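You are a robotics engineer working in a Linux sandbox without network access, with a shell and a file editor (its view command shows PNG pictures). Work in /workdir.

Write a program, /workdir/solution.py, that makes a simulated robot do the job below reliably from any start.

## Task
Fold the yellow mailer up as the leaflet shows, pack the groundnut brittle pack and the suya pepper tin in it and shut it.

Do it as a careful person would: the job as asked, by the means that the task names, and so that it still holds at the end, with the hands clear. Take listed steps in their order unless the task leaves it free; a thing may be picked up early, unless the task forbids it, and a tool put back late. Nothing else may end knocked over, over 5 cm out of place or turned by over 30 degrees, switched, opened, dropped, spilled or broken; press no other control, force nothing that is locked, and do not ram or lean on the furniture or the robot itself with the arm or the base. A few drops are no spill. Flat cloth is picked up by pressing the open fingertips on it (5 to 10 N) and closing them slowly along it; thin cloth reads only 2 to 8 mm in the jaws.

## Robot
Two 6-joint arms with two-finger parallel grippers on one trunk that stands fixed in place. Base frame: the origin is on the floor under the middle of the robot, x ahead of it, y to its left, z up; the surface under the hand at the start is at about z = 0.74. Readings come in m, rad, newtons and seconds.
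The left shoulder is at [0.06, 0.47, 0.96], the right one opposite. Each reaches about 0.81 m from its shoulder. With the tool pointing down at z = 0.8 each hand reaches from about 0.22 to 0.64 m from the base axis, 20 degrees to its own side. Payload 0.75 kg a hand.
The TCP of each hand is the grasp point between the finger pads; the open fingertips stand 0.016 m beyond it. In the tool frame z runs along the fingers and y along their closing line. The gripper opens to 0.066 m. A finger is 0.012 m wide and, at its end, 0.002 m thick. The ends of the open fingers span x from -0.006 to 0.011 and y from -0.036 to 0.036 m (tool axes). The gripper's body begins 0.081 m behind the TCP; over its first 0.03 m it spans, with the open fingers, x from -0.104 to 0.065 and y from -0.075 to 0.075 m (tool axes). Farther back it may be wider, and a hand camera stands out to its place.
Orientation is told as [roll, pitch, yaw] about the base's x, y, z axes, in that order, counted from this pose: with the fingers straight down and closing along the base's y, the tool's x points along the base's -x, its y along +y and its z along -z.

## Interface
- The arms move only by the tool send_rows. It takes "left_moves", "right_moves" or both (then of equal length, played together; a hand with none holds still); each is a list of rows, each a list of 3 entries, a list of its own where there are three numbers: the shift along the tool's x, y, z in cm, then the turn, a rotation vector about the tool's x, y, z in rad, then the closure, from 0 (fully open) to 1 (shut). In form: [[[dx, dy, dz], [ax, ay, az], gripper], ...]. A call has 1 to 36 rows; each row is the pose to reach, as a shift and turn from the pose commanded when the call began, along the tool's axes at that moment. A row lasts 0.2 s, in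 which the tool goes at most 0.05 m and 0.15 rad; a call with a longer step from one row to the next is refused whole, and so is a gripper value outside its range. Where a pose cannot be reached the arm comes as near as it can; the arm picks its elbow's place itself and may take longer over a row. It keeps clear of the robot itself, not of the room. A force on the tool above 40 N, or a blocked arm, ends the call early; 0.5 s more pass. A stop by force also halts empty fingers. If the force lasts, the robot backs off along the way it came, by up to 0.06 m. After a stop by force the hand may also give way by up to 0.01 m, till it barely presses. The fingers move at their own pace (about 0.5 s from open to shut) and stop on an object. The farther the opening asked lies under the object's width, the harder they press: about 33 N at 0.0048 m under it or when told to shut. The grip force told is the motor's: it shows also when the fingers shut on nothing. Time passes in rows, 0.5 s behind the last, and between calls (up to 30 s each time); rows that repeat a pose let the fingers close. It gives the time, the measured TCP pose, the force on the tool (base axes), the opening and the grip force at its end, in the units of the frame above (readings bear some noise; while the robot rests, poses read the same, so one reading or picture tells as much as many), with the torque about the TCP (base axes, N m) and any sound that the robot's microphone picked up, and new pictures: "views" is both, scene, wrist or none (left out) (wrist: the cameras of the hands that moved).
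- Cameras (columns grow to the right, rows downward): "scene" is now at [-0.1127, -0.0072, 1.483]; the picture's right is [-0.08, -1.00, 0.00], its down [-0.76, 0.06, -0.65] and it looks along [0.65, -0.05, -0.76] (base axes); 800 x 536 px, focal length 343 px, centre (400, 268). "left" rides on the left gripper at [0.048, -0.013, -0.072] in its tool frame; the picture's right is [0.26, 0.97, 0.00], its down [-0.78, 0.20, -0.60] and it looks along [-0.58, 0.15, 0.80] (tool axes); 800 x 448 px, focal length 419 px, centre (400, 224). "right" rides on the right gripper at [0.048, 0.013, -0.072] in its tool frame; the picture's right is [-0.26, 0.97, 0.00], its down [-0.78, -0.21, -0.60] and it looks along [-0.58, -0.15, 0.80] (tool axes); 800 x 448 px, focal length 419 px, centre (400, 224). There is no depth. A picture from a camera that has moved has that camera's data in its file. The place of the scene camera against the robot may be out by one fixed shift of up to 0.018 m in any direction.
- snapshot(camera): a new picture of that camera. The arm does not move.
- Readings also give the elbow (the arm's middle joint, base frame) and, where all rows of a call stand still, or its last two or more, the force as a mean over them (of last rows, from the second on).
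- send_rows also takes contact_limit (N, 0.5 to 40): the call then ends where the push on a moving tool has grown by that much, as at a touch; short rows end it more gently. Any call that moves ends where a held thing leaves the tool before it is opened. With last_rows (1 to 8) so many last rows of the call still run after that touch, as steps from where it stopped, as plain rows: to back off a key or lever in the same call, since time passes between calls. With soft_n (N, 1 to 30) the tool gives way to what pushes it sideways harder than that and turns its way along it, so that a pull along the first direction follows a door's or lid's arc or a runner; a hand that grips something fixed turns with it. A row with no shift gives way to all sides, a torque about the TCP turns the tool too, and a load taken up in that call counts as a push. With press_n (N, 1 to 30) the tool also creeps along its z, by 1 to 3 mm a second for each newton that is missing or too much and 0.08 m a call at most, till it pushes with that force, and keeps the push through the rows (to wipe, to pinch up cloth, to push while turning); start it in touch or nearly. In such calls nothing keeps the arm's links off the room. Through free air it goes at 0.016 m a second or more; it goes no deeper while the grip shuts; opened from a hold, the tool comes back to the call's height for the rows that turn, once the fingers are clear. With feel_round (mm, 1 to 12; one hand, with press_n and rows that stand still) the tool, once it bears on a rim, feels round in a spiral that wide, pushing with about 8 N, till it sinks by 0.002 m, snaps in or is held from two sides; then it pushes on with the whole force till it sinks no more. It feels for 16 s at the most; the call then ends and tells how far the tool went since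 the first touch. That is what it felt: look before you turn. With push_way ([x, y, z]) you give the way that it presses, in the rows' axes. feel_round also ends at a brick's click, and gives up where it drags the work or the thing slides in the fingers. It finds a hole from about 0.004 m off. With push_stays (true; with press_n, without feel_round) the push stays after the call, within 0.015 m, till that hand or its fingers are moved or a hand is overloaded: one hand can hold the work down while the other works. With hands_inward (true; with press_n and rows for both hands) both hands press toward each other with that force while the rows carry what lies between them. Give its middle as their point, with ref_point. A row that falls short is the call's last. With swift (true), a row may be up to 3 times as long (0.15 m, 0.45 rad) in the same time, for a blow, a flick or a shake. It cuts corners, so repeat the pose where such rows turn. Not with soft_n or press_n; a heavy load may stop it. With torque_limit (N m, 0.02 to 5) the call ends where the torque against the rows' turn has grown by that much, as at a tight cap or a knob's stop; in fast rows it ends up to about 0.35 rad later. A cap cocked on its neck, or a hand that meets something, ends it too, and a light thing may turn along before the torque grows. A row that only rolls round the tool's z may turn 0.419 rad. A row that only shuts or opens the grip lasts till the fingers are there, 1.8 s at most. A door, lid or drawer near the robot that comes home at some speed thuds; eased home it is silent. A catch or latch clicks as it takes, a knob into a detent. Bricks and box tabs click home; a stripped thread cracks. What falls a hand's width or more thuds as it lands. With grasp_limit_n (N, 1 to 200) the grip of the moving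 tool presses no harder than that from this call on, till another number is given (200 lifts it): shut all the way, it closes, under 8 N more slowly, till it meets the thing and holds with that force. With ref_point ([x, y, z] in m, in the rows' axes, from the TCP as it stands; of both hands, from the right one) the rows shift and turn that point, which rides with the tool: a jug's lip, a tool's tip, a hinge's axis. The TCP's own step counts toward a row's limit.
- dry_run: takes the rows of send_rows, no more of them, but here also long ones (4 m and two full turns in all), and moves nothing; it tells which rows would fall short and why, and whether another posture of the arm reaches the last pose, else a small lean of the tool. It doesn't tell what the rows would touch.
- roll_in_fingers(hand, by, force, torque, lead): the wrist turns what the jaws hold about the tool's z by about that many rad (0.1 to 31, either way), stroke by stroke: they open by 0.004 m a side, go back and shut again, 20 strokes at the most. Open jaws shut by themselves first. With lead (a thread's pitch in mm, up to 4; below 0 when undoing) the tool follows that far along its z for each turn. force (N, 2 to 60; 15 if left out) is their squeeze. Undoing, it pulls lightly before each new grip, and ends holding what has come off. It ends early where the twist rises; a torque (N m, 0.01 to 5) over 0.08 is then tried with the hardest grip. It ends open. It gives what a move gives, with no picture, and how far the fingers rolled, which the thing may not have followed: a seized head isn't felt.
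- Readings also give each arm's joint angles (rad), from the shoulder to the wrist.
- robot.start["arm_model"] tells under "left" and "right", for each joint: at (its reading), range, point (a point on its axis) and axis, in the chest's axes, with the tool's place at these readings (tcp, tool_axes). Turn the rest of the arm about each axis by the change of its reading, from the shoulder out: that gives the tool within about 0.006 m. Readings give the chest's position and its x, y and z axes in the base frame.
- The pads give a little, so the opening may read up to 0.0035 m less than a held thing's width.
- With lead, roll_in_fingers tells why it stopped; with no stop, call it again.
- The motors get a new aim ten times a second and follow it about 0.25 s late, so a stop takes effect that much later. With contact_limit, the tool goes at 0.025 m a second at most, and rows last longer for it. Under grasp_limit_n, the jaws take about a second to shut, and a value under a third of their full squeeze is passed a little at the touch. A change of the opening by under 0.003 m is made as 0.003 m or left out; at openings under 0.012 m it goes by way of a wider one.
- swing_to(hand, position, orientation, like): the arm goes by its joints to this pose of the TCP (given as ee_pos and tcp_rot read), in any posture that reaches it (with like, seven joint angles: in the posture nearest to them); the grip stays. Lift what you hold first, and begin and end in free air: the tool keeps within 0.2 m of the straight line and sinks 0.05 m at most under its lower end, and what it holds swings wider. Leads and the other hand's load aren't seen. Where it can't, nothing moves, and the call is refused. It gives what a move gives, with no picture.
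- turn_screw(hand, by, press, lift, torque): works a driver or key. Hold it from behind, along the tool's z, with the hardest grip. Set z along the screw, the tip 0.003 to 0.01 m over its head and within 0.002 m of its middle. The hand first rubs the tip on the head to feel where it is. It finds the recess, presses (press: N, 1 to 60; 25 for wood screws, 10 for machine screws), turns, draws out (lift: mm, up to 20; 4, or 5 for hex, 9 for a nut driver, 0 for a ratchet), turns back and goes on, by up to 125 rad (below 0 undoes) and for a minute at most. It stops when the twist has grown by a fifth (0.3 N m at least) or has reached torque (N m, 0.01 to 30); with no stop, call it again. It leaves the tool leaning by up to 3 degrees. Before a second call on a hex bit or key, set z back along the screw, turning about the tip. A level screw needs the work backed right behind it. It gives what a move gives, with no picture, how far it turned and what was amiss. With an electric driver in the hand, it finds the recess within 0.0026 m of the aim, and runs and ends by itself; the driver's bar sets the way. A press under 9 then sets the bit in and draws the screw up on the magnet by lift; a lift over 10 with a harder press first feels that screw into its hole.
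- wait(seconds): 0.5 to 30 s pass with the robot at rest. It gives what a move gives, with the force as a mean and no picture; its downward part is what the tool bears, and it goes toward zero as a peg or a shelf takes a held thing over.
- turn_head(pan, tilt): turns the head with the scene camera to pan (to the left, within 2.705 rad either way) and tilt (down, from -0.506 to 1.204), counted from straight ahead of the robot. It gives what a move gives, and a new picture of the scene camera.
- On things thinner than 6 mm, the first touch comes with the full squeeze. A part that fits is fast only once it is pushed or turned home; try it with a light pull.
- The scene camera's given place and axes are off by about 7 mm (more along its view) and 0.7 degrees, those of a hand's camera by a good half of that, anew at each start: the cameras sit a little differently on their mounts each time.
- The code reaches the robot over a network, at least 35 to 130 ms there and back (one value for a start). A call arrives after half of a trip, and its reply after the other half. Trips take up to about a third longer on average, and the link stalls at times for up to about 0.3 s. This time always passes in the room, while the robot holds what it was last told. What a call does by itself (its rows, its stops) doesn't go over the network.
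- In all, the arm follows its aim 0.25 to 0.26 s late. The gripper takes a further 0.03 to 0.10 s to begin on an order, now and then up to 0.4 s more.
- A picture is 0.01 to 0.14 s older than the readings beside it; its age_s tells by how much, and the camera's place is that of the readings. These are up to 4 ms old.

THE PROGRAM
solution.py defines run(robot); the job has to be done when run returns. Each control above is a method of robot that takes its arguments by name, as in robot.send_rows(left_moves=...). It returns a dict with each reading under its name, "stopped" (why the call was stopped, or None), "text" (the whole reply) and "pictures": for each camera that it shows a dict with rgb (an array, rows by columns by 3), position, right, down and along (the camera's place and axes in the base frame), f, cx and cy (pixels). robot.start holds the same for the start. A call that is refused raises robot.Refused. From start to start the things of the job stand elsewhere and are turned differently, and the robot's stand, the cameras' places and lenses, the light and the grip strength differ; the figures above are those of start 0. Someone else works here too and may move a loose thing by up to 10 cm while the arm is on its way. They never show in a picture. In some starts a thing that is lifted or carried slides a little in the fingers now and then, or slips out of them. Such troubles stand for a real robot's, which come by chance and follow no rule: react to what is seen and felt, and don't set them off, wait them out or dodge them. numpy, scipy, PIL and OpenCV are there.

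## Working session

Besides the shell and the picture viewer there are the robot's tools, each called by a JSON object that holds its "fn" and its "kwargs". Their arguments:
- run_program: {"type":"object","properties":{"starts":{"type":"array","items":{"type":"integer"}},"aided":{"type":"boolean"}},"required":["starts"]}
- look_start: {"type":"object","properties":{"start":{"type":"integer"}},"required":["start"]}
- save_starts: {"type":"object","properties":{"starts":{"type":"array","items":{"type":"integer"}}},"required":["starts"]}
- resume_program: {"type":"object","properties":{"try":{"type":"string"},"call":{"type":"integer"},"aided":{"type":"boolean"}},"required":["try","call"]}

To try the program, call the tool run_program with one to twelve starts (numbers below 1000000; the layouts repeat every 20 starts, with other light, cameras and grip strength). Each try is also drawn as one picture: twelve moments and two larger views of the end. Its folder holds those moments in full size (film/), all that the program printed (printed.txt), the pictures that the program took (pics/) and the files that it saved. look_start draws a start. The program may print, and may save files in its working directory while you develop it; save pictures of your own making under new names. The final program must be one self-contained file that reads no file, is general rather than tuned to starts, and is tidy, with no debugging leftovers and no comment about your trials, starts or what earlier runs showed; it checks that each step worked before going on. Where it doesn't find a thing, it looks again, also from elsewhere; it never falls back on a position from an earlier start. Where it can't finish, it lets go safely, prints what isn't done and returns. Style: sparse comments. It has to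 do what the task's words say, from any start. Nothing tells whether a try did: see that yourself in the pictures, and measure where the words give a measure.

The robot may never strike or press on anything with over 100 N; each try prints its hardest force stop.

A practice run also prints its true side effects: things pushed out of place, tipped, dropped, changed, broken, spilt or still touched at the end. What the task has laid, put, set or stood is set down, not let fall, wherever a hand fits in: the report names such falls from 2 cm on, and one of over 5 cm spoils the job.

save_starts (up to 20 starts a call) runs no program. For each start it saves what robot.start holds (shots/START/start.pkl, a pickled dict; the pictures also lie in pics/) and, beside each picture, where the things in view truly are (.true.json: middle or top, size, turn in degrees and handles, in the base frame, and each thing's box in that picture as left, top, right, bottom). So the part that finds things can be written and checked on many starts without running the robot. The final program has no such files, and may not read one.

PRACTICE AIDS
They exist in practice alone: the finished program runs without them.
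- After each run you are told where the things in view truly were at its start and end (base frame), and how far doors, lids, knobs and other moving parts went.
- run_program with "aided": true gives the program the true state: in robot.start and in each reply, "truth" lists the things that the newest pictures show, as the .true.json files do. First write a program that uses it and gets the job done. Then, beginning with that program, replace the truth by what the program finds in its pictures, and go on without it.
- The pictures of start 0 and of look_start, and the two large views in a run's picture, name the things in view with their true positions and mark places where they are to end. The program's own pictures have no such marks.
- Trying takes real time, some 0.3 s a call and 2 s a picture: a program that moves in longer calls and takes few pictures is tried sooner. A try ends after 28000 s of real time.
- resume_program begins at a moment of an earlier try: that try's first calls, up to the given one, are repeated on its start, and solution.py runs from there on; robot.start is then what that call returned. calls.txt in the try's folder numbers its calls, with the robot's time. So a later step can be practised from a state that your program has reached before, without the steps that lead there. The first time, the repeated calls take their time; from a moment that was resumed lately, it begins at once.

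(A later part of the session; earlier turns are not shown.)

```bash
cd /workdir; cat src/d_fold.py
```

```text
# ---------------------------------------------------------------- folding the tray

BLANK_PLACE = vec(354, 0, -90)
TRAY_PLACE = vec(366, 0, -90)


class Hinge:
    """A crease that lies on the table: a point of it, and the way that its panel lies from it when flat."""

    def __init__(self, point, out):
        self.point, self.out = vec(*point, CARD / 2), out

    def radial(self, angle):
        return self.out * cos(angle) + Z * sin(angle)

    def normal(self, angle):
        return self.radial(angle + 90)

    def at(self, angle, radius, behind=CARD / 2):
        return self.point + radius * self.radial(angle) - behind * self.normal(angle)


class Folder(Watcher):
    """The steps from the flat blank to the open tray."""

    def choose_place(self):
        """The best place to work at that keeps the blank clear of the leaflet."""
        distances = leaflet_distances(self.scene())
        rim = edge_samples(BLANK, 8.0)[0]
        rim = np.c_[rim, np.zeros(len(rim))]

        def cost(place):
            return np.sum(((place.values - BLANK_PLACE) / [6, 20, 5]) ** 2) + max(0, 15 - distances(place.points(rim)).min())

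        places = (Place(*(BLANK_PLACE + [x, y, yaw])) for x in (-8, -4, 0) for y in range(-60, 61, 10) for yaw in range(-8, 9, 2))
        return min(places, key=cost)

    def lies_at(self, goal, slack=1.0):
        return (np.abs(self.box.values - goal.values) < slack * vec(7, 12, 3)).all()

    def slide(self, goal):
        """Both hands press on the flat blank and slide it toward the goal."""
        start = self.box
        change = (goal.values - start.values) * [1.12, 1.12, 1.2]
        change /= max(1, abs(change[2]) / 40, np.linalg.norm(change[:2]) / 190)
        places = [Place(*(start.values + f * change)) for f in np.linspace(0, 1, 7)]
        tracks = {}
        for arm in self.arms:
            def cost(track):
                reach = np.linalg.norm((track - arm.points[0])[:, :2], axis=1).max()
                return max(reach, 480) + 4 * max(0, 275 - track[:, 0].min())

            spots = ((131, 0), (122, 90), (122, -90), (112, 185))
            track = min((np.array([place.at(-arm.side * x, y, 4.5) for place in places]) for x, y in spots), key=cost)
            tracks[arm] = [(p, arm.slanted(p)) for p in track]
        self.move({arm: [To(track[0][0] + 60 * Z, track[0][1], 1.0), To(track[0][0] + 8 * Z)] for arm, track in tracks.items()},
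                  step=40, swivel=8, views="scene")
        self.confirm()
        self.move({arm: [To(track[0][0]), To(load=-10 * Z)] for arm, track in tracks.items()}, step=6)
        paths = {}
        for arm, track in tracks.items():
            pull = 3 * unit(track[-1][0] - track[0][0] + 1e-3) * min(1, np.linalg.norm(track[-1][0] - track[0][0]) / 15)
            paths[arm] = [To(load=pull - 10 * Z)] + [To(*pose) for pose in track[1:]]
        self.move(paths, step=10, rest=2)
        self.box = Place(*(start.values + change / 1.15))
        self.move({arm: [To(load=0 * Z), To(arm.aim[0] + 30 * Z)] for arm in self.arms}, step=20)

    def place_blank(self):
        goal = self.choose_place()
        LOG("goal", goal.values)  #DBG
        self.until(lambda: self.lies_at(goal), {}, self.slide, goal, tries=8)

    def pin(self, arm, x, y, force, lean, via=(30, 0, 125)):
        """Holds the mailer down on the table with the shut fingertips."""
        at, way, hand = self.frame(arm)
        arm.finger = 0
        self.go(arm, To(at(x, y, 12) + way(via), hand(*lean), 1.0), step=40, swivel=8, views="both")
        self.confirm()
        self.go(arm, To(at(x, y, 12)), step=35)
        self.go(arm, To(at(x, y, 4.5)), To(load=-force * Z), step=6)

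    def unpin(self, arm):
        p, R = arm.aim
        self.go(arm, To(load=0 * Z), To(p + 15 * Z), To(p - 130 * R[:, 2]), step=30)

    def catch_edge(self, arm, x, y):
        """Sets the outer finger against a flat panel's edge, so that a quick lift takes the edge along by friction."""
        at, way, hand = self.frame(arm)
        arm.choose_finger(hand(10, 0, -90), way(X))
        over = [To(at(x + 7, y, 120), hand(10, 0, -90), 0.0, 0 * Z)] if arm.aim[0][2] > TABLE + 60 else []
        self.go(arm, *over, To(at(x + 7, y, 8), hand(10, 0, -90)), step=35, swivel=8)
        self.go(arm, To(at(x + 7, y, 0)), To(load=-3 * Z), To(at(x, y, 0)), To(load=way(-6, 0, -3)), step=4, rest=1)

    def pry_front_ear(self, arm):
        at, way, _ = self.frame(arm)
        hinge, name = Hinge((95, -86), X), arm.name + " front ear"
        for _ in range(4):
            self.catch_edge(arm, 148.8, -86)
            self.go(arm, *[To(at(hinge.at(a, 53.8)), load=-6 * way(hinge.radial(a))) for a in (20, 40)], step=48)
            self.go(arm, To(load=0 * Z), To(at(hinge.at(40, 64))), To(at(159, -86, 35)), step=15, views="both")
            self.look({name: (-3, 36)})
            if self.angles[name] > 9:
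                return
        raise Stopped("the ear does not come up")

    def raise_front_wall(self, arm, other):
        """The wall's crease is too stiff to be pried, so a finger goes in under its ear and lifts it from below."""
        at, way, _ = self.frame(arm)
        self.pin(other, -10, -35, 20, (32, 17, 180))
        if self.angles[arm.name + " front ear"] < 9:
            self.pry_front_ear(arm)
        hinge, back = Hinge((0, -59), -Y), way(sin(58) * cos(16), sin(58) * sin(16), cos(58))
        tool = lambda a: axes(-back, -arm.side * way(hinge.normal(a)))
        under = lambda a, x: at(hinge.at(a, 50) + x * X)
        push = lambda a, up, inward: way(up * hinge.normal(a) - inward * X)
        arm.finger = arm.side
        self.go(arm, To(at(162, -90, 35), tool(0), 0.0), To(at(160, -90, 6)))
        self.go(arm, To(at(140, -97, 5)), To(at(104, -108, 5)), step=10)
        self.go(arm, To(at(96, -109, 4.5), load=push(0, 4, 5)), To(at(88, -109, 7), load=push(0, 7, 8)),
                To(under(15, 84), tool(15), load=push(15, 7, 4)), step=5, rest=1)
        self.angles["front wall"], steps = 44, (30, 45, 60, 75, 90)
        self.move({arm: [To(under(a, 82), tool(a), load=push(a, 4, 2)) for a in steps],
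                   other: [To(load=way(0, -3 * sin(a), -20)) for a in steps]}, step=9, rest=1)
        self.go(arm, To(under(70, 82), tool(70), load=0 * Z), To(under(50, 82), tool(50)), To(under(33, 86), tool(40)),
                To(under(28, 100) + 30 * back), To(under(28, 175) + 10 * Z), To(under(28, 175) + 60 * Z), step=18)
        self.unpin(other)

    def crease_front_wall(self, arm, other):
        """Folds the wall far over and holds it there, so that it springs back no farther than upright."""
        at, way, hand = self.frame(arm)
        hinge = Hinge((24, -59), -Y)
        self.pin(other, -15, 74, 15, (36, 8, 180), via=(40, -10, 100))
        self.go(arm, To(at(24, -122, 120), hand(12, -2, -90), 1.0), To(at(24, -122, 32)), step=30, swivel=8)
        self.angles.update({"front wall": 90, "left front ear": -10, "right front ear": -10})
        course = ((85, 46, 8, 4), (105, 50, 5, 6), (125, 52, 4, 6), (145, 52, 3, 6), (160, 52, 2, 6), (172, 52, 1.5, 6))
        self.move({arm: [To(at(hinge.at(a, r, behind)), hand(15, -15, -90) if a > 90 else None, load=force * way(hinge.normal(a)))
                         for a, r, behind, force in course],
                   other: [To(load=way(0, -4 * sin(a), -15)) for a, *_ in course]}, step=6, rest=2)
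        self.wait(20)
        LOG.snap(self)  #DBG
        self.go(arm, To(at(hinge.at(150, 54)), load=0 * Z), *[To(at(hinge.at(a, 54, 6))) for a in (130, 110, 90, 70)],
                To(at(hinge.at(70, 104))), step=18)
        self.unpin(other)

    def near_and_far(self):
        """The arms, the one that reaches the back wall better first."""
        return sorted(self.arms, key=lambda arm: np.linalg.norm(self.box.at(0, 90, 0) - arm.points[1]))

    def front_wall(self):
        arm, other = self.arms[::-1] if self.box.values[2] > -91 else self.arms
        self.until(lambda: self.angles["front wall"] > 25, {"front wall": (0, 70), arm.name + " front ear": (-3, 60)},
                   self.raise_front_wall, arm, other)
        unsure = {"front wall": (25, 112), arm.name + " front ear": (-25, 25), other.name + " front ear": (-25, 5)}
        self.until(lambda: self.angles["front wall"] > 81, unsure, self.crease_front_wall, *self.near_and_far()[::-1], tries=3)

    def clamp_front_wall(self, arm):
        """Straddles the front wall, presses its foot on the table and grips it upright."""
        at, way, hand = self.frame(arm)
        R = hand(20, -2, 180)
        top = lambda: at(35, -59 - 45 * cos(self.angles["front wall"]), 45)
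        self.go(arm, To(top() - 70 * R[:, 2] + 20 * Z, R, 0.45), step=40, swivel=8, views="both")
        self.confirm()
        self.go(arm, To(top() - 15 * R[:, 2]), step=35)
        self.go(arm, To(at(42, -60, 25)), To(at(35, -59.5, 10), grip=0.86), step=12, rest=2)
        self.go(arm, To(at(35, -59.5, 4.5)), To(load=-18 * Z), To(grip=1.0), step=6, rest=2)

    def crease_front_ear(self, arm, seconds):
        """One finger leads the ear round, and both then press it flat against the wall."""
        at, way, hand = self.frame(arm)
        arm.choose_finger(hand(20, 0, 180), way(Y))
        self.go(arm, To(at(160, -88, 110), hand(20, 0, 180), 0.21), To(at(132, -88, 25)), step=35, swivel=8)
        self.go(arm, To(at(130, -62, 25)), To(at(120, -35, 25)), To(at(98, -18, 25), load=way(-X)), To(at(72, -24, 25)),
                To(at(62, -36, 25), load=-1.5 * way(Y)), step=12, rest=1)
        self.go(arm, To(at(62, -53, 25), grip=0.85, load=0 * Z), step=12, rest=4)
        self.wait(seconds)
        self.go(arm, To(at(62, -36, 25), grip=0.21), To(at(75, -22, 25)), To(at(100, -18, 25)), To(at(118, -22, 25)),
                To(at(150, -22, 110)), step=18)

    def crease_back_ear(self, arm, seconds):
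        """Pries the ear up and folds it flat onto the back wall, which still lies on the table."""
        at, way, hand = self.frame(arm)
        hinge = Hinge((95, 86), X)
        self.catch_edge(arm, 148.8, 86)
        self.go(arm, *[To(at(hinge.at(a, 53.8)), load=-6 * way(hinge.radial(a))) for a in (20, 40)],
                To(at(hinge.at(58, 45)), hand(16, 0, -90), load=-3 * way(X)),
                To(at(hinge.at(80, 39)), hand(22, 0, -90), load=1.5 * way(hinge.normal(80))), step=48, swivel=8.5)
        self.go(arm, *[To(at(hinge.at(a, 36)), load=2 * way(hinge.normal(a))) for a in (105, 130, 150, 168)], step=12, rest=3)
        self.wait(seconds)
        self.go(arm, *[To(at(hinge.at(a, 37)), load=0 * Z) for a in (150, 125, 100, 75)],
                To(at(hinge.at(72, 40) + [20, 0, 100])), step=18)

    def crease_ears(self, arm, other):
        self.clamp_front_wall(other)
        for name, crease in ((arm.name + " front ear", self.crease_front_ear), (arm.name + " back ear", self.crease_back_ear)):
            before = self.angles[name]
            if before < 82:
                self.angles[name] = 90
                crease(arm, 15 * (before > 60))
        p, R = other.aim
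        self.go(other, To(grip=0.6), step=8, rest=2)
        self.go(other, To(load=0 * Z), To(p + 6 * Z), To(p - 130 * R[:, 2]), step=25)

    def ears(self):
        for arm, other in ((self.right, self.left), (self.left, self.right)):
            ears = {arm.name + " front ear": (-15, 120), arm.name + " back ear": (0, 120)}
            self.until(lambda: min(self.angles[ear] for ear in ears) >= 82, {**ears, "front wall": (70, 105)},
                       self.crease_ears, arm, other, tries=5)

    def raise_back_wall(self, arm):
        """Takes the wall up by its ear, in several grasps, and stays there pressing the mailer on the table."""
        at, way, hand = self.frame(arm)
        spot = lambda a: at(Hinge((95, 59), Y).at(a, 33, -36))
        for grasp in range(6):
            start = self.angles["back wall"]
            lean = next(a for a in np.arange(min(61 - start, 18), -40, -1) if arm.fits(spot(start) + 35 * Z, hand(0, a, 90)))
            tool = lambda a: hand(0, lean + start - a, 90)
            end = next((a for a in np.arange(94, start + 40, -1) if a - start < lean + 52 and arm.fits(spot(a), tool(a))), start + 40)
            last = end == 94
            if not grasp:
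                self.go(arm, To(spot(start) + way(25, -10, 85), hand(12, lean - 10, 90), 0.6), step=35, swivel=8)
            self.go(arm, To(spot(start) + 35 * Z, tool(start), 0.6, 0 * Z), To(spot(start)), step=25, swivel=8)
            self.go(arm, To(grip=1.0), rest=3)
            if not 0.8 < arm.width < 6:
                raise Stopped("the ear is not in the fingers")
            self.go(arm, *[To(spot(a), tool(a), load=3 * unit(spot(a + 1) - spot(a)) - 3 * Z) for a in np.linspace(start, end, 5)[1:]],
                    step=8, swivel=4, rest=1)
            if last:
                self.angles["back wall"] = 92
                return self.go(arm, To(load=-18 * Z), step=8, rest=1)
            self.wait(15 * (grasp > 1))
            sprung = 0.53 * end - 8
            self.go(arm, *[To(spot(a), tool(a), load=0 * Z) for a in np.linspace(end, sprung + 3, 3)[1:]], step=12)
            self.go(arm, To(grip=0.6), rest=2)
            self.go(arm, To(spot(sprung) + 40 * Z), views="scene")
            self.angles["back wall"] = sprung
            self.look({"back wall": (sprung - 25, sprung + 20)})
        raise Stopped("the back wall does not stay up")

    def nod(self, arm, degrees, force):
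        """Turns the hand that holds the back wall about that wall's crease."""
        (p, R), pivot, Q = arm.aim, self.box.at(0, 59, CARD / 2), turn(self.box.R @ X, degrees)
        self.go(arm, To(pivot + Q @ (p - pivot), Q @ R, load=-force * Z), step=10, rest=1)

    def bend_lid_back(self, arm):
        """Upright, the lid and its wings would stand in the way of the side walls."""
        at, way, hand = self.frame(arm)
        spot = lambda a, before=1.5: at(30, 57 + 158 * sin(a) - before * cos(a), 66 + 158 * cos(a) + before * sin(a))
        self.go(arm, To(spot(0, 40) + 60 * way(X), hand(15, -42, 90), 1.0, 0 * Z), To(spot(0, 25)), step=35, swivel=8)
        self.go(arm, *[To(spot(a), load=2.5 * unit(spot(a + 1) - spot(a))) for a in np.linspace(0, 32, 4)], step=14, rest=2)
        self.go(arm, To(spot(10), load=0 * Z), To(spot(0, 35)), To(spot(0, 40) + 120 * way(X)), step=30)
        self.angles["lid"] = -14

    def raise_side(self, arm):
        """Pries the side flap up and stands it against the ears, which leaves it half open."""
        at, way, hand = self.frame(arm)
        name = arm.name + " outer wall"
        for _ in range(4):
            if self.angles[name] > 22:
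                return
            self.catch_edge(arm, 232.5, 0)
            self.go(arm, To(at(230.7, 0, 23), load=way(-6, 0, -1)), To(at(225, 0, 46), load=way(-5.6, 0, -2)),
                    To(at(203, 0, 56), hand(17, 0, -90), load=way(-4, 0, -1)),
                    To(at(180, 0, 72), hand(28, 0, -90), load=way(-2, 0, 0)), step=48, swivel=8.5)
            self.go(arm, To(at(148, 0, 100), hand(45, 0, -90)), To(at(108, 0, 112)), To(at(85, 0, 113), load=-3 * way(X)), step=15, rest=1)
            self.go(arm, To(at(108, 0, 112), load=0 * Z), To(at(148, 0, 100)), To(at(185, 0, 85)), To(at(250, 0, 80)), views="scene")
            self.angles.update({name: 42, arm.name + " wall top": 6, arm.name + " inner wall": 4})
            self.look({name: (0, 70)})
        raise Stopped("the side flap does not come up")

    def roll_side(self, arm, holder=None):
        """The inner finger rolls the flap over the ears and down, and the jaws then pinch its tabs into the slots."""
        at, way, hand = self.frame(arm)
        spot, push = lambda x, z: at(x, -5, z), lambda x, z: way(x, 0, z)
        arm.choose_finger(hand(45, 0, -90), -way(X))
        self.go(arm, To(spot(250, 110), hand(45, 0, -90), 0.09), To(spot(228, 70)), step=30, swivel=8)
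        self.go(arm, To(spot(178, 60)), To(spot(150, 72)), To(spot(125, 82)), To(spot(100, 85), load=push(-3, 0)), step=15, rest=1)
        self.go(arm, To(spot(88, 85), load=push(-7, -2)), To(spot(82, 80), load=push(-7, -6)), step=10, rest=1)
        self.go(arm, To(spot(83, 72), load=push(-3, -14)), step=8)
        if holder:
            self.nod(holder, -4.5, 5)
        self.go(arm, To(spot(82, 61), load=push(0, -15)), step=8, rest=2)
        self.wait(20)
        LOG.snap(self)  #DBG
        self.go(arm, To(spot(72, 57), hand(26, -11, -90), load=push(-3, -8)), To(spot(60, 49), hand(11, -24, -90), load=push(-1, -5)),
                To(spot(59, 36), hand(3, -28, -90), 0.2, push(0, -2)), To(spot(66, 24), hand(0, -28, -90), 0.4, push(0, -1)),
                To(spot(76, 12), grip=0.55, load=0 * Z), step=9, rest=2)
        self.angles.update({arm.name + " outer wall": 90, arm.name + " wall top": 83, arm.name + " inner wall": 96})
        arm.finger = 0
        self.go(arm, To(spot(93, 12), grip=1.0), step=30, rest=5)
        self.go(arm, To(grip=0.4), step=12, rest=2)
        self.go(arm, To(at(90, -30, 100)))

    def press_ridge(self, arm):
        at, _, hand = self.frame(arm)
        arm.finger = 0
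        self.go(arm, To(at(92, -3, 115), hand(6, -15, -10), 0.7, 0 * Z), To(at(92, -3, 76)), swivel=8)
        self.go(arm, To(at(92, -3, 69)), To(at(92, -3, 67), load=-22 * Z), step=7, rest=2)

    def first_side(self, arm, other):
        self.pin(arm, 38, 24, 20, (20, -24, 90), via=(40, -50, 125))
        self.raise_back_wall(other)
        self.unpin(arm)
        if self.angles["lid"] > -8:
            self.rest(arm)
            self.bend_lid_back(arm)
        self.rest(arm, views="scene")
        self.look({"back wall": (80, 102), "lid": (-30, 6)})
        self.raise_side(arm)
        self.roll_side(arm, other)
        self.press_ridge(arm)
        self.go(other, To(load=0 * Z), To(grip=0.6), step=12, rest=2)
        self.go(other, To(other.aim[0] - 110 * other.aim[1][:, 2]), step=30)
        self.go(arm, To(load=0 * Z), To(arm.aim[0] + 58 * Z))

    def second_side(self, arm, other):
        self.pin(other, 43, 0, 16, (9, -9, 180), via=(15, -20, 125))
        self.raise_side(arm)
        self.roll_side(arm)
        self.press_ridge(arm)
        self.go(arm, To(load=0 * Z), To(arm.aim[0] + 58 * Z))
        self.rest(arm)
        self.unpin(other)

    def is_rolled(self, arm):
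        return self.angles[arm.name + " outer wall"] > 80 and self.angles[arm.name + " wall top"] + self.angles[arm.name + " inner wall"] > 168

    def roll_in(self, arm, other, step):
        unsure = {"back wall": (0, 100), "lid": (-30, 6), arm.name + " outer wall": (0, 93), arm.name + " wall top": (0, 95),
                  arm.name + " inner wall": (0, 110)}
        self.until(lambda: self.is_rolled(arm), unsure, step, arm, other, tries=3)

    def back_and_side(self):
        self.roll_in(*self.near_and_far()[::-1], self.first_side)

    def other_side(self):
        self.place_tray()
        self.roll_in(*sorted(self.arms, key=self.is_rolled), self.second_side)

    def shift_tray(self, arm, goal):
        """Takes the tray by a finished side wall and slides it."""
        at, _, hand = self.frame(arm)
        self.go(arm, To(at(94, -8, 115), hand(8, -22, -90), 0.5), step=35, swivel=8)
        self.go(arm, To(at(94, -8, 48)), step=20)
        self.go(arm, To(grip=1.0), rest=3)
        if not 4 < arm.width < 16:
            raise Stopped("the side wall is not in the fingers")
        self.box = goal
        self.go(arm, To(at(94, -8, 49), hand(8, -22, -90)), step=10, rest=2)
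        self.go(arm, To(grip=0.5), rest=2)
        self.go(arm, To(at(94, -8, 115)))

    def place_tray(self):
        goal = Place(*TRAY_PLACE)
        self.until(lambda: self.lies_at(goal, 1.4), {}, self.shift_tray, max(self.arms, key=self.is_rolled), goal)
```

```bash
cd /workdir; for s in 6 10 0; do echo == $s; ./lg 051_start$s 170 | grep -v "survey:\|rest:3" | head -70; done; ls -la --time-style=full-iso runs/051_start*/log.txt runs/051_start*/state_1.pkl
```

```text
== 6
blank 0.8559158 [292.   8. -96.]
blank 0.854827 [292.   8. -96.]
mount [ 45.33 -13.69 -76.85] 1.0
mount [ 49.24  11.14 -72.46] 1.0
cal [2.79 0.58 1.13 1.58 1.74 0.96 0.78 1.58 0.8  1.2  2.73 1.4  0.8  0.98] [ 0.67  0.94 -0.85 -0.03 -0.03 -1.   -0.7  -0.02  0.05 -0.31  0.85  0.24  0.28  0.73 -0.62 -0.
cal [2.78 0.58 1.12 1.58 1.73 0.96 0.88 1.58 0.8  1.18 2.73 1.41 0.79 0.97] [ 0.67  0.94 -0.85 -0.03 -0.03 -1.   -0.71 -0.01  0.05 -0.31  0.85  0.24  0.28  0.73 -0.62 -0.
surveyed [288.74   1.61 -95.08] err [-0.26 -1.39 -0.08] head [ 16.16  -1.95 -10.    -0.1    0.68  -0.16] [array([ 0.31,  0.43, -0.58, -0.06, -0.05, -2.29]), array([ 0.13,
== checkpoint 1 call 12 t 31.6 clicks 0
  scene  tin [471. 271.   0.] share 0.67 d(4.3 -1.5 0) z0 tilt0
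  scene pack [ 472. -293.   37.] share 0.60 d(-1.6 0.1 -1) z0 tilt0
  scene  tin [471. 271.   0.] share 0.66 d(4.4 -1.4 0) z0 tilt0
16 take_up:6 |L p(-312 170 123) e(-1 -1 3) F(-3 -6 0) w66   
17 take_up:7 |L p(-313 170 66) e(-1 -1 0) F(0 0 3) w66   
  wrist  tin [470. 270.   0.] share 0.13 d(2.9 -2.9 0) z0 tilt0
18 take_up:15 |L p(-284 155 6) e(-1 -1 0) F(0 0 2) w66   
19 take_up:16 |L p(-284 154 5) e(-1 -3 -1) F(-0 -3 4) w51   
20 set_down:7 |L p(-462 70 15) e(-1 -1 -1) F(-0 1 2) w51   
21 set_down:10 |L p(-462 69 5) e(-1 -2 -1) F(1 -3 6) w51   
22 set_down:11 |L p(-462 69 5) e(-1 -2 -1) F(0 -0 1) w64   
23 set_down:12 |L p(-462 71 112) e(-1 1 1) F(-1 0 -5) w64   
  scene  tin [399. 456.   0.] share 0.57 d(4.6 -0.3 0) z0 tilt0
25 handle:2 |L p(-331 13 192) e(0 1 2) F(0 1 -4) w64   
  scene pack [ 472. -293.   37.] share 0.60 d(-2.0 -0.1 -1) z0 tilt0
27 take_up:6 |R p(296 185 119) e(-2 -1 -1) F(3 -6 1) w66   
28 take_up:7 |R p(297 186 67) e(-1 -0 1) F(0 1 3) w66   
  wrist pack [ 473. -293.   38.] share 0.63 d(-1.0 0.4 0) z0 tilt0
29 take_up:15 |R p(278 206 3) e(0 -4 -3) F(1 -2 3) w66   
30 take_up:16 |R p(278 207 3) e(1 -2 -3) F(0 -1 4) w43   
31 set_down:7 |R p(446 150 16) e(1 -2 0) F(-1 1 2) w43   
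32 set_down:10 |R p(446 149 4) e(1 -2 -2) F(-1 -0 2) w43   
33 set_down:11 |R p(446 149 4) e(1 -2 -2) F(1 -3 2) w55   
34 set_down:12 |R p(445 153 112) e(0 2 1) F(-0 0 -5) w55   
  scene pack [ 397. -454.   39.] share 0.63 d(-2.9 1.2 1) z0 tilt0
36 handle:2 |R p(325 69 193) e(-1 -1 3) F(-2 1 -4) w66   
== checkpoint 2 call 36 t 77.2 clicks 0
goal [350. -40. -96.]
38 slide:15 |L p(-131 -1 11) e(-0 -1 -2) F(1 1 3) w0 |R p(133 -0 12) e(2 -0 -1) F(-1 1 3) w0   
  look1 r0 q0.92 (289 2 -95) d(0.0 -0.2 -0.0) 
39 slide:18 |L p(-131 -0 4) e(0 -0 -1) F(-3 -2 15) w0 |R p(133 0 3) e(2 -0 -1) F(4 -1 13) w0   # M(289 4 741)y-95 t0 
40 slide:23 |L p(-90 72 4) e(1 -3 -1) F(-6 -10 13) w0 |R p(168 65 3) e(-3 -5 -1) F(2 -9 13) w0   # M(341 -30 741)y-94 t0 
41 slide:25 |L p(-125 10 34) e(1 0 -0) F(2 1 -6) w0 |R p(136 11 35) e(0 1 1) F(1 0 -6) w0   # M(341 -30 742)y-93 t0 
  look1 r0 q0.95 (341 -32 -94) d(0.8 -0.2 -0.7) 
43 slide:15 |L p(-132 0 10) e(-1 0 -3) F(-0 0 2) w0 |R p(132 -0 12) e(1 -0 -0) F(-1 1 3) w0   
  look1 r0 q0.94 (341 -32 -94) d(0.8 -0.0 -0.7) 
44 slide:18 |L p(-132 -0 4) e(-1 -0 -1) F(-3 -0 14) w0 |R p(133 -1 3) e(2 -1 -1) F(6 -4 16) w0   # M(341 -30 741)y-93 t0 
45 slide:23 |L p(-121 15 4) e(2 -2 -1) F(-4 -7 12) w0 |R p(138 1 3) e(-1 -4 -1) F(-5 2 3) w0   # M(346 -35 741)y-94 t0 
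46 slide:25 |L p(-129 2 34) e(1 0 -0) F(0 0 -5) w0 |R p(135 1 32) e(3 -0 -2) F(-1 1 -6) w0   # M(347 -35 742)y-94 t0 
  look1 r0 q0.95 (346 -38 -95) d(1.3 -0.9 -0.7) 
== checkpoint 3 call 47 t 99.8 clicks 0
== 10
blank 0.8949529 [ 292. -128. -105.]
blank 0.89664334 [ 292. -128. -105.]
mount [ 46.98  -7.18 -66.28] 0.9722222222222222
mount [ 48.97  13.86 -67.51] 1.0
cal [1.16 0.78 0.42 1.31 0.68 0.65 0.88 1.05 1.32 0.8  1.59 1.13 1.85 0.97] [ 2.47  0.34  0.09 -2.04 -0.59  1.35 -0.24 -0.15 -0.19 -0.3   0.7  -0.13 -0.81  1.19 -1.37  1.
cal [1.15 0.81 0.46 1.34 0.64 0.62 0.85 1.01 1.24 0.94 1.75 1.29 1.71 1.67] [ 2.52  0.4   0.03 -2.04 -0.59  1.35 -0.26 -0.16 -0.19 -0.3   0.71 -0.12 -0.79  1.17 -1.34  1.
surveyed [ 326.8  -109.36 -106.42] err [ 2.8   3.64 -0.42] head [28.89  5.89 -3.17  0.94 -0.38 -0.1 ] [array([ 1.15,  0.18,  0.02, -3.51, -1.01,  3.1 ]), array([-0.36,  0
== checkpoint 1 call 12 t 32.5 clicks 0
  scene  tin [434. 200.   0.] share 0.41 d(4.4 0.1 0) z0 tilt0
  scene pack [ 442. -320.  -48.] share 0.57 d(0.6 1.2 -1) z0 tilt0
  scene  tin [437. 199.   0.] share 0.44 d(6.9 -0.4 0) z0 tilt0
16 take_up:6 |L p(-356 26 121) e(0 0 1) F(-2 -7 1) w66   
17 take_up:7 |L p(-355 24 66) e(1 -1 -0) F(0 2 3) w66   
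  wrist  tin [430. 197.   0.] share 0.10 d(0.4 -2.4 0) z0 tilt0
18 take_up:15 |L p(-323 11 6) e(-0 -2 -0) F(1 2 2) w66   
19 take_up:16 |L p(-324 11 4) e(-0 -2 -2) F(-0 2 4) w51   
20 set_down:7 |L p(-561 -90 15) e(1 -1 -1) F(0 -2 1) w51   
21 set_down:10 |L p(-562 -91 4) e(0 -2 -2) F(1 1 2) w51   
22 set_down:11 |L p(-562 -91 4) e(0 -2 -2) F(1 0 2) w64   
23 set_down:12 |L p(-564 -88 113) e(-2 2 2) F(-0 0 -4) w64   
  scene  tin [401. 455.   0.] share 0.35 d(2.3 -1.7 0) z0 tilt0
25 handle:2 |L p(-421 -120 192) e(1 2 2) F(1 2 -4) w64   
  scene pack [ 442. -321.  -47.] share 0.57 d(0.6 0.2 0) z0 tilt0
27 take_up:6 |R p(187 197 121) e(1 1 1) F(3 -5 1) w66   
28 take_up:7 |R p(186 197 66) e(1 1 -0) F(-0 1 3) w66   
  wrist pack [ 441. -317.  -48.] share 0.63 d(-0.9 4.7 -0) z0 tilt0
29 take_up:15 |R p(167 167 5) e(-0 -1 -1) F(-1 1 3) w66   
30 take_up:16 |R p(166 166 4) e(-0 -2 -2) F(2 -3 4) w44   
31 set_down:7 |R p(310 167 15) e(-0 -1 -1) F(0 -0 2) w43   
32 set_down:10 |R p(311 165 5) e(0 -2 -1) F(-1 -1 8) w44   
33 set_down:11 |R p(311 165 4) e(0 -3 -2) F(1 -1 3) w54   
34 set_down:12 |R p(312 168 113) e(1 0 2) F(-0 0 -5) w54   
  scene pack [ 397. -460.  -70.] share 0.60 d(0.2 0.2 1) z0 tilt0
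36 handle:2 |R p(210 64 193) e(-1 -1 3) F(-1 1 -4) w64   
== checkpoint 2 call 36 t 79.8 clicks 0
goal [354. -10. -92.]
38 slide:15 |L p(-123 -91 11) e(-1 -1 -2) F(-0 -2 3) w0 |R p(133 -1 12) e(2 -1 -1) F(-1 1 2) w0   
  look1 r0 q0.94 (327 -109 -106) d(0.0 -0.2 -0.0) 
39 slide:18 |L p(-122 -91 4) e(0 -1 -1) F(-1 1 14) w0 |R p(133 -1 3) e(2 -2 -2) F(1 1 8) w0   # M(324 -114 741)y-106 t0 
40 slide:23 |L p(-205 -127 3) e(0 -2 -1) F(6 5 5) w0 |R p(13 38 1) e(3 1 -3) F(10 -4 13) w0   # M(354 -17 741)y-92 t0 
41 slide:25 |L p(-134 -93 33) e(-1 -2 -1) F(2 1 -5) w0 |R p(115 9 36) e(-2 1 1) F(-1 1 -5) w0   # M(354 -17 742)y-92 t0 
  look1 r0 q0.97 (357 -13 -92) d(0.1 -0.2 0.4) 
== checkpoint 3 call 42 t 93.2 clicks 0
== 0
blank 0.93445987 [ 380. -148.  -27.]
blank 0.93421847 [ 380. -148.  -27.]
mount [ 48.   -12.76 -74.23] 1.0
mount [ 50.16  13.01 -72.13] 1.0
cal [1.17 1.03 0.93 1.41 1.43 0.73 0.65 1.44 0.85 0.98 1.55 1.94 0.53 0.67] [-0.87 -0.25  1.21 -0.19 -0.24  0.44 -1.11  0.4  -0.63 -0.37  0.5  -0.11  0.05  0.87 -0.97  0.
cal [1.17 1.03 0.93 1.41 1.44 0.73 0.65 1.44 0.85 0.97 1.55 1.94 0.53 0.67] [-0.86 -0.25  1.21 -0.19 -0.24  0.44 -1.11  0.4  -0.63 -0.37  0.5  -0.11  0.05  0.87 -0.97  0.
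surveyed [ 381.97 -139.76  -27.62] err [1.97 2.24 0.38] head [18.91  0.38 -6.6   0.39  0.58  0.17] [array([-0.4 , -0.12,  0.83, -0.32, -0.41,  1.  ]), array([ 0.02,  0.4 
== checkpoint 1 call 12 t 32.8 clicks 0
  scene  tin [566. 241.   0.] share 0.47 d(0.5 0.2 0) z0 tilt0
  scene pack [ 427. -398.    5.] share 0.44 d(2.2 2.0 -1) z0 tilt0
  scene  tin [566. 241.   0.] share 0.46 d(0.4 0.0 0) z0 tilt0
16 take_up:6 |L p(1 438 120) e(-1 -1 0) F(-13 1 -1) w66   
17 take_up:7 |L p(-1 438 65) e(-0 1 -0) F(3 0 3) w66   
  wrist  tin [563. 242.   0.] share 0.31 d(-3.1 1.0 0) z0 tilt0
18 take_up:15 |L p(-17 425 8) e(-1 2 2) F(-5 0 4) w66   
19 take_up:16 |L p(-17 426 7) e(-1 3 1) F(-8 -0 1) w51   
20 set_down:7 |L p(-260 536 16) e(0 -0 0) F(3 -0 3) w51   
21 set_down:10 |L p(-260 536 7) e(-0 -0 0) F(2 -1 4) w51   
22 set_down:11 |L p(-262 536 4) e(-2 -0 -2) F(-1 -0 2) w64   
23 set_down:12 |L p(-255 516 108) e(2 1 -0) F(0 1 -5) w64   
  scene  tin [402. 454.   0.] share 0.55 d(-2.3 0.1 0) z0 tilt0
25 handle:2 |L p(-263 394 192) e(1 2 2) F(-0 1 -5) w64   
  scene pack [ 428. -398.    4.] share 0.49 d(2.9 1.7 -2) z0 tilt0
27 take_up:6 |R p(136 -222 121) e(1 1 1) F(-4 -4 0) w66   
28 take_up:7 |R p(136 -223 65) e(1 0 -1) F(2 1 3) w66   
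  wrist pack [ 426. -398.    6.] share 0.58 d(1.4 2.2 0) z0 tilt0
29 take_up:15 |R p(158 -209 4) e(-1 -1 -2) F(-1 -1 3) w66   
30 take_up:16 |R p(158 -210 3) e(-1 -2 -3) F(-2 -3 0) w43   
31 set_down:7 |R p(161 -272 15) e(-1 -1 -1) F(1 1 2) w43   
32 set_down:10 |R p(160 -274 3) e(-2 -3 -3) F(0 0 2) w43   
33 set_down:11 |R p(160 -274 3) e(-2 -3 -3) F(-1 -0 1) w55   
34 set_down:12 |R p(163 -271 111) e(1 -0 0) F(-0 0 -4) w55   
  scene pack [ 401. -456.    6.] share 0.48 d(3.8 2.1 0) z0 tilt0
36 handle:2 |R p(45 -193 192) e(3 0 2) F(0 -0 -4) w66   
== checkpoint 2 call 36 t 79.8 clicks 0
goal [354.   0. -90.]
38 slide:15 |L p(-124 90 13) e(-2 0 0) F(1 -0 3) w0 |R p(121 -93 11) e(-1 -3 -2) F(1 1 3) w0   
  look1 r0 q0.94 (382 -140 -28) d(0.2 -0.0 -0.0) 
39 slide:18 |L p(-124 89 4) e(-1 -1 -0) F(0 0 14) w0 |R p(122 -94 4) e(0 -4 -0) F(-6 -7 20) w0   # M(381 -142 742)y-28 t0 
40 slide:23 |L p(-93 219 2) e(-3 5 -2) F(-10 3 10) w0 |R p(-18 -83 4) e(0 -2 -0) F(6 2 4) w0   # M(362 -68 742)y-63 t0 
41 slide:25 |L p(-124 104 35) e(0 1 0) F(0 0 -6) w0 |R p(103 -101 32) e(0 -3 -2) F(-0 -1 -5) w0   
  look1 r0 q0.97 (363 -66 -62) d(-0.0 -0.8 0.2) 
43 slide:15 |L p(-133 -1 14) e(-2 -1 1) F(1 0 2) w0 |R p(129 -1 13) e(-2 -1 0) F(0 1 2) w0   
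  look1 r0 q0.95 (363 -66 -62) d(0.2 -0.8 0.2) 
44 slide:18 |L p(-133 -2 4) e(-2 -2 -0) F(-6 -0 17) w0 |R p(130 -2 3) e(-1 -2 -1) F(2 -6 17) w0   # M(362 -68 741)y-63 t0 
45 slide:23 |L p(-184 98 3) e(-4 1 -2) F(4 -2 1) w0 |R p(37 -50 4) e(-2 -4 -0) F(0 4 2) w0   # M(352 -3 741)y-91 t0 
46 slide:25 |L p(-144 8 32) e(-4 -0 -2) F(0 0 -5) w0 |R p(122 -15 31) e(1 -3 -3) F(1 -0 -5) w0   # M(352 -3 742)y-92 t0 
  look1 r0 q0.97 (353 -1 -91) d(-0.1 -0.9 0.4) 
== checkpoint 3 call 47 t 105.7 clicks 0
-rw-r--r-- 1 agent agent  3798 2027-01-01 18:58:17.462887115 +0000 runs/051_start0/log.txt
-rw-r--r-- 1 agent agent 11167 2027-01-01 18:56:45.620326544 +0000 runs/051_start0/state_1.pkl
-rw-r--r-- 1 agent agent  3264 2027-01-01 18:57:59.136948581 +0000 runs/051_start10/log.txt
-rw-r--r-- 1 agent agent 11140 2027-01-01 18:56:46.183072787 +0000 runs/051_start10/state_1.pkl
-rw-r--r-- 1 agent agent  3221 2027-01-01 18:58:02.470831692 +0000 runs/051_start4/log.txt
-rw-r--r-- 1 agent agent 10861 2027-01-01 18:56:46.042517416 +0000 runs/051_start4/state_1.pkl
-rw-r--r-- 1 agent agent  3809 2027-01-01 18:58:08.106013553 +0000 runs/051_start6/log.txt
-rw-r--r-- 1 agent agent 11282 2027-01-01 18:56:44.762583691 +0000 runs/051_start6/state_1.pkl
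```

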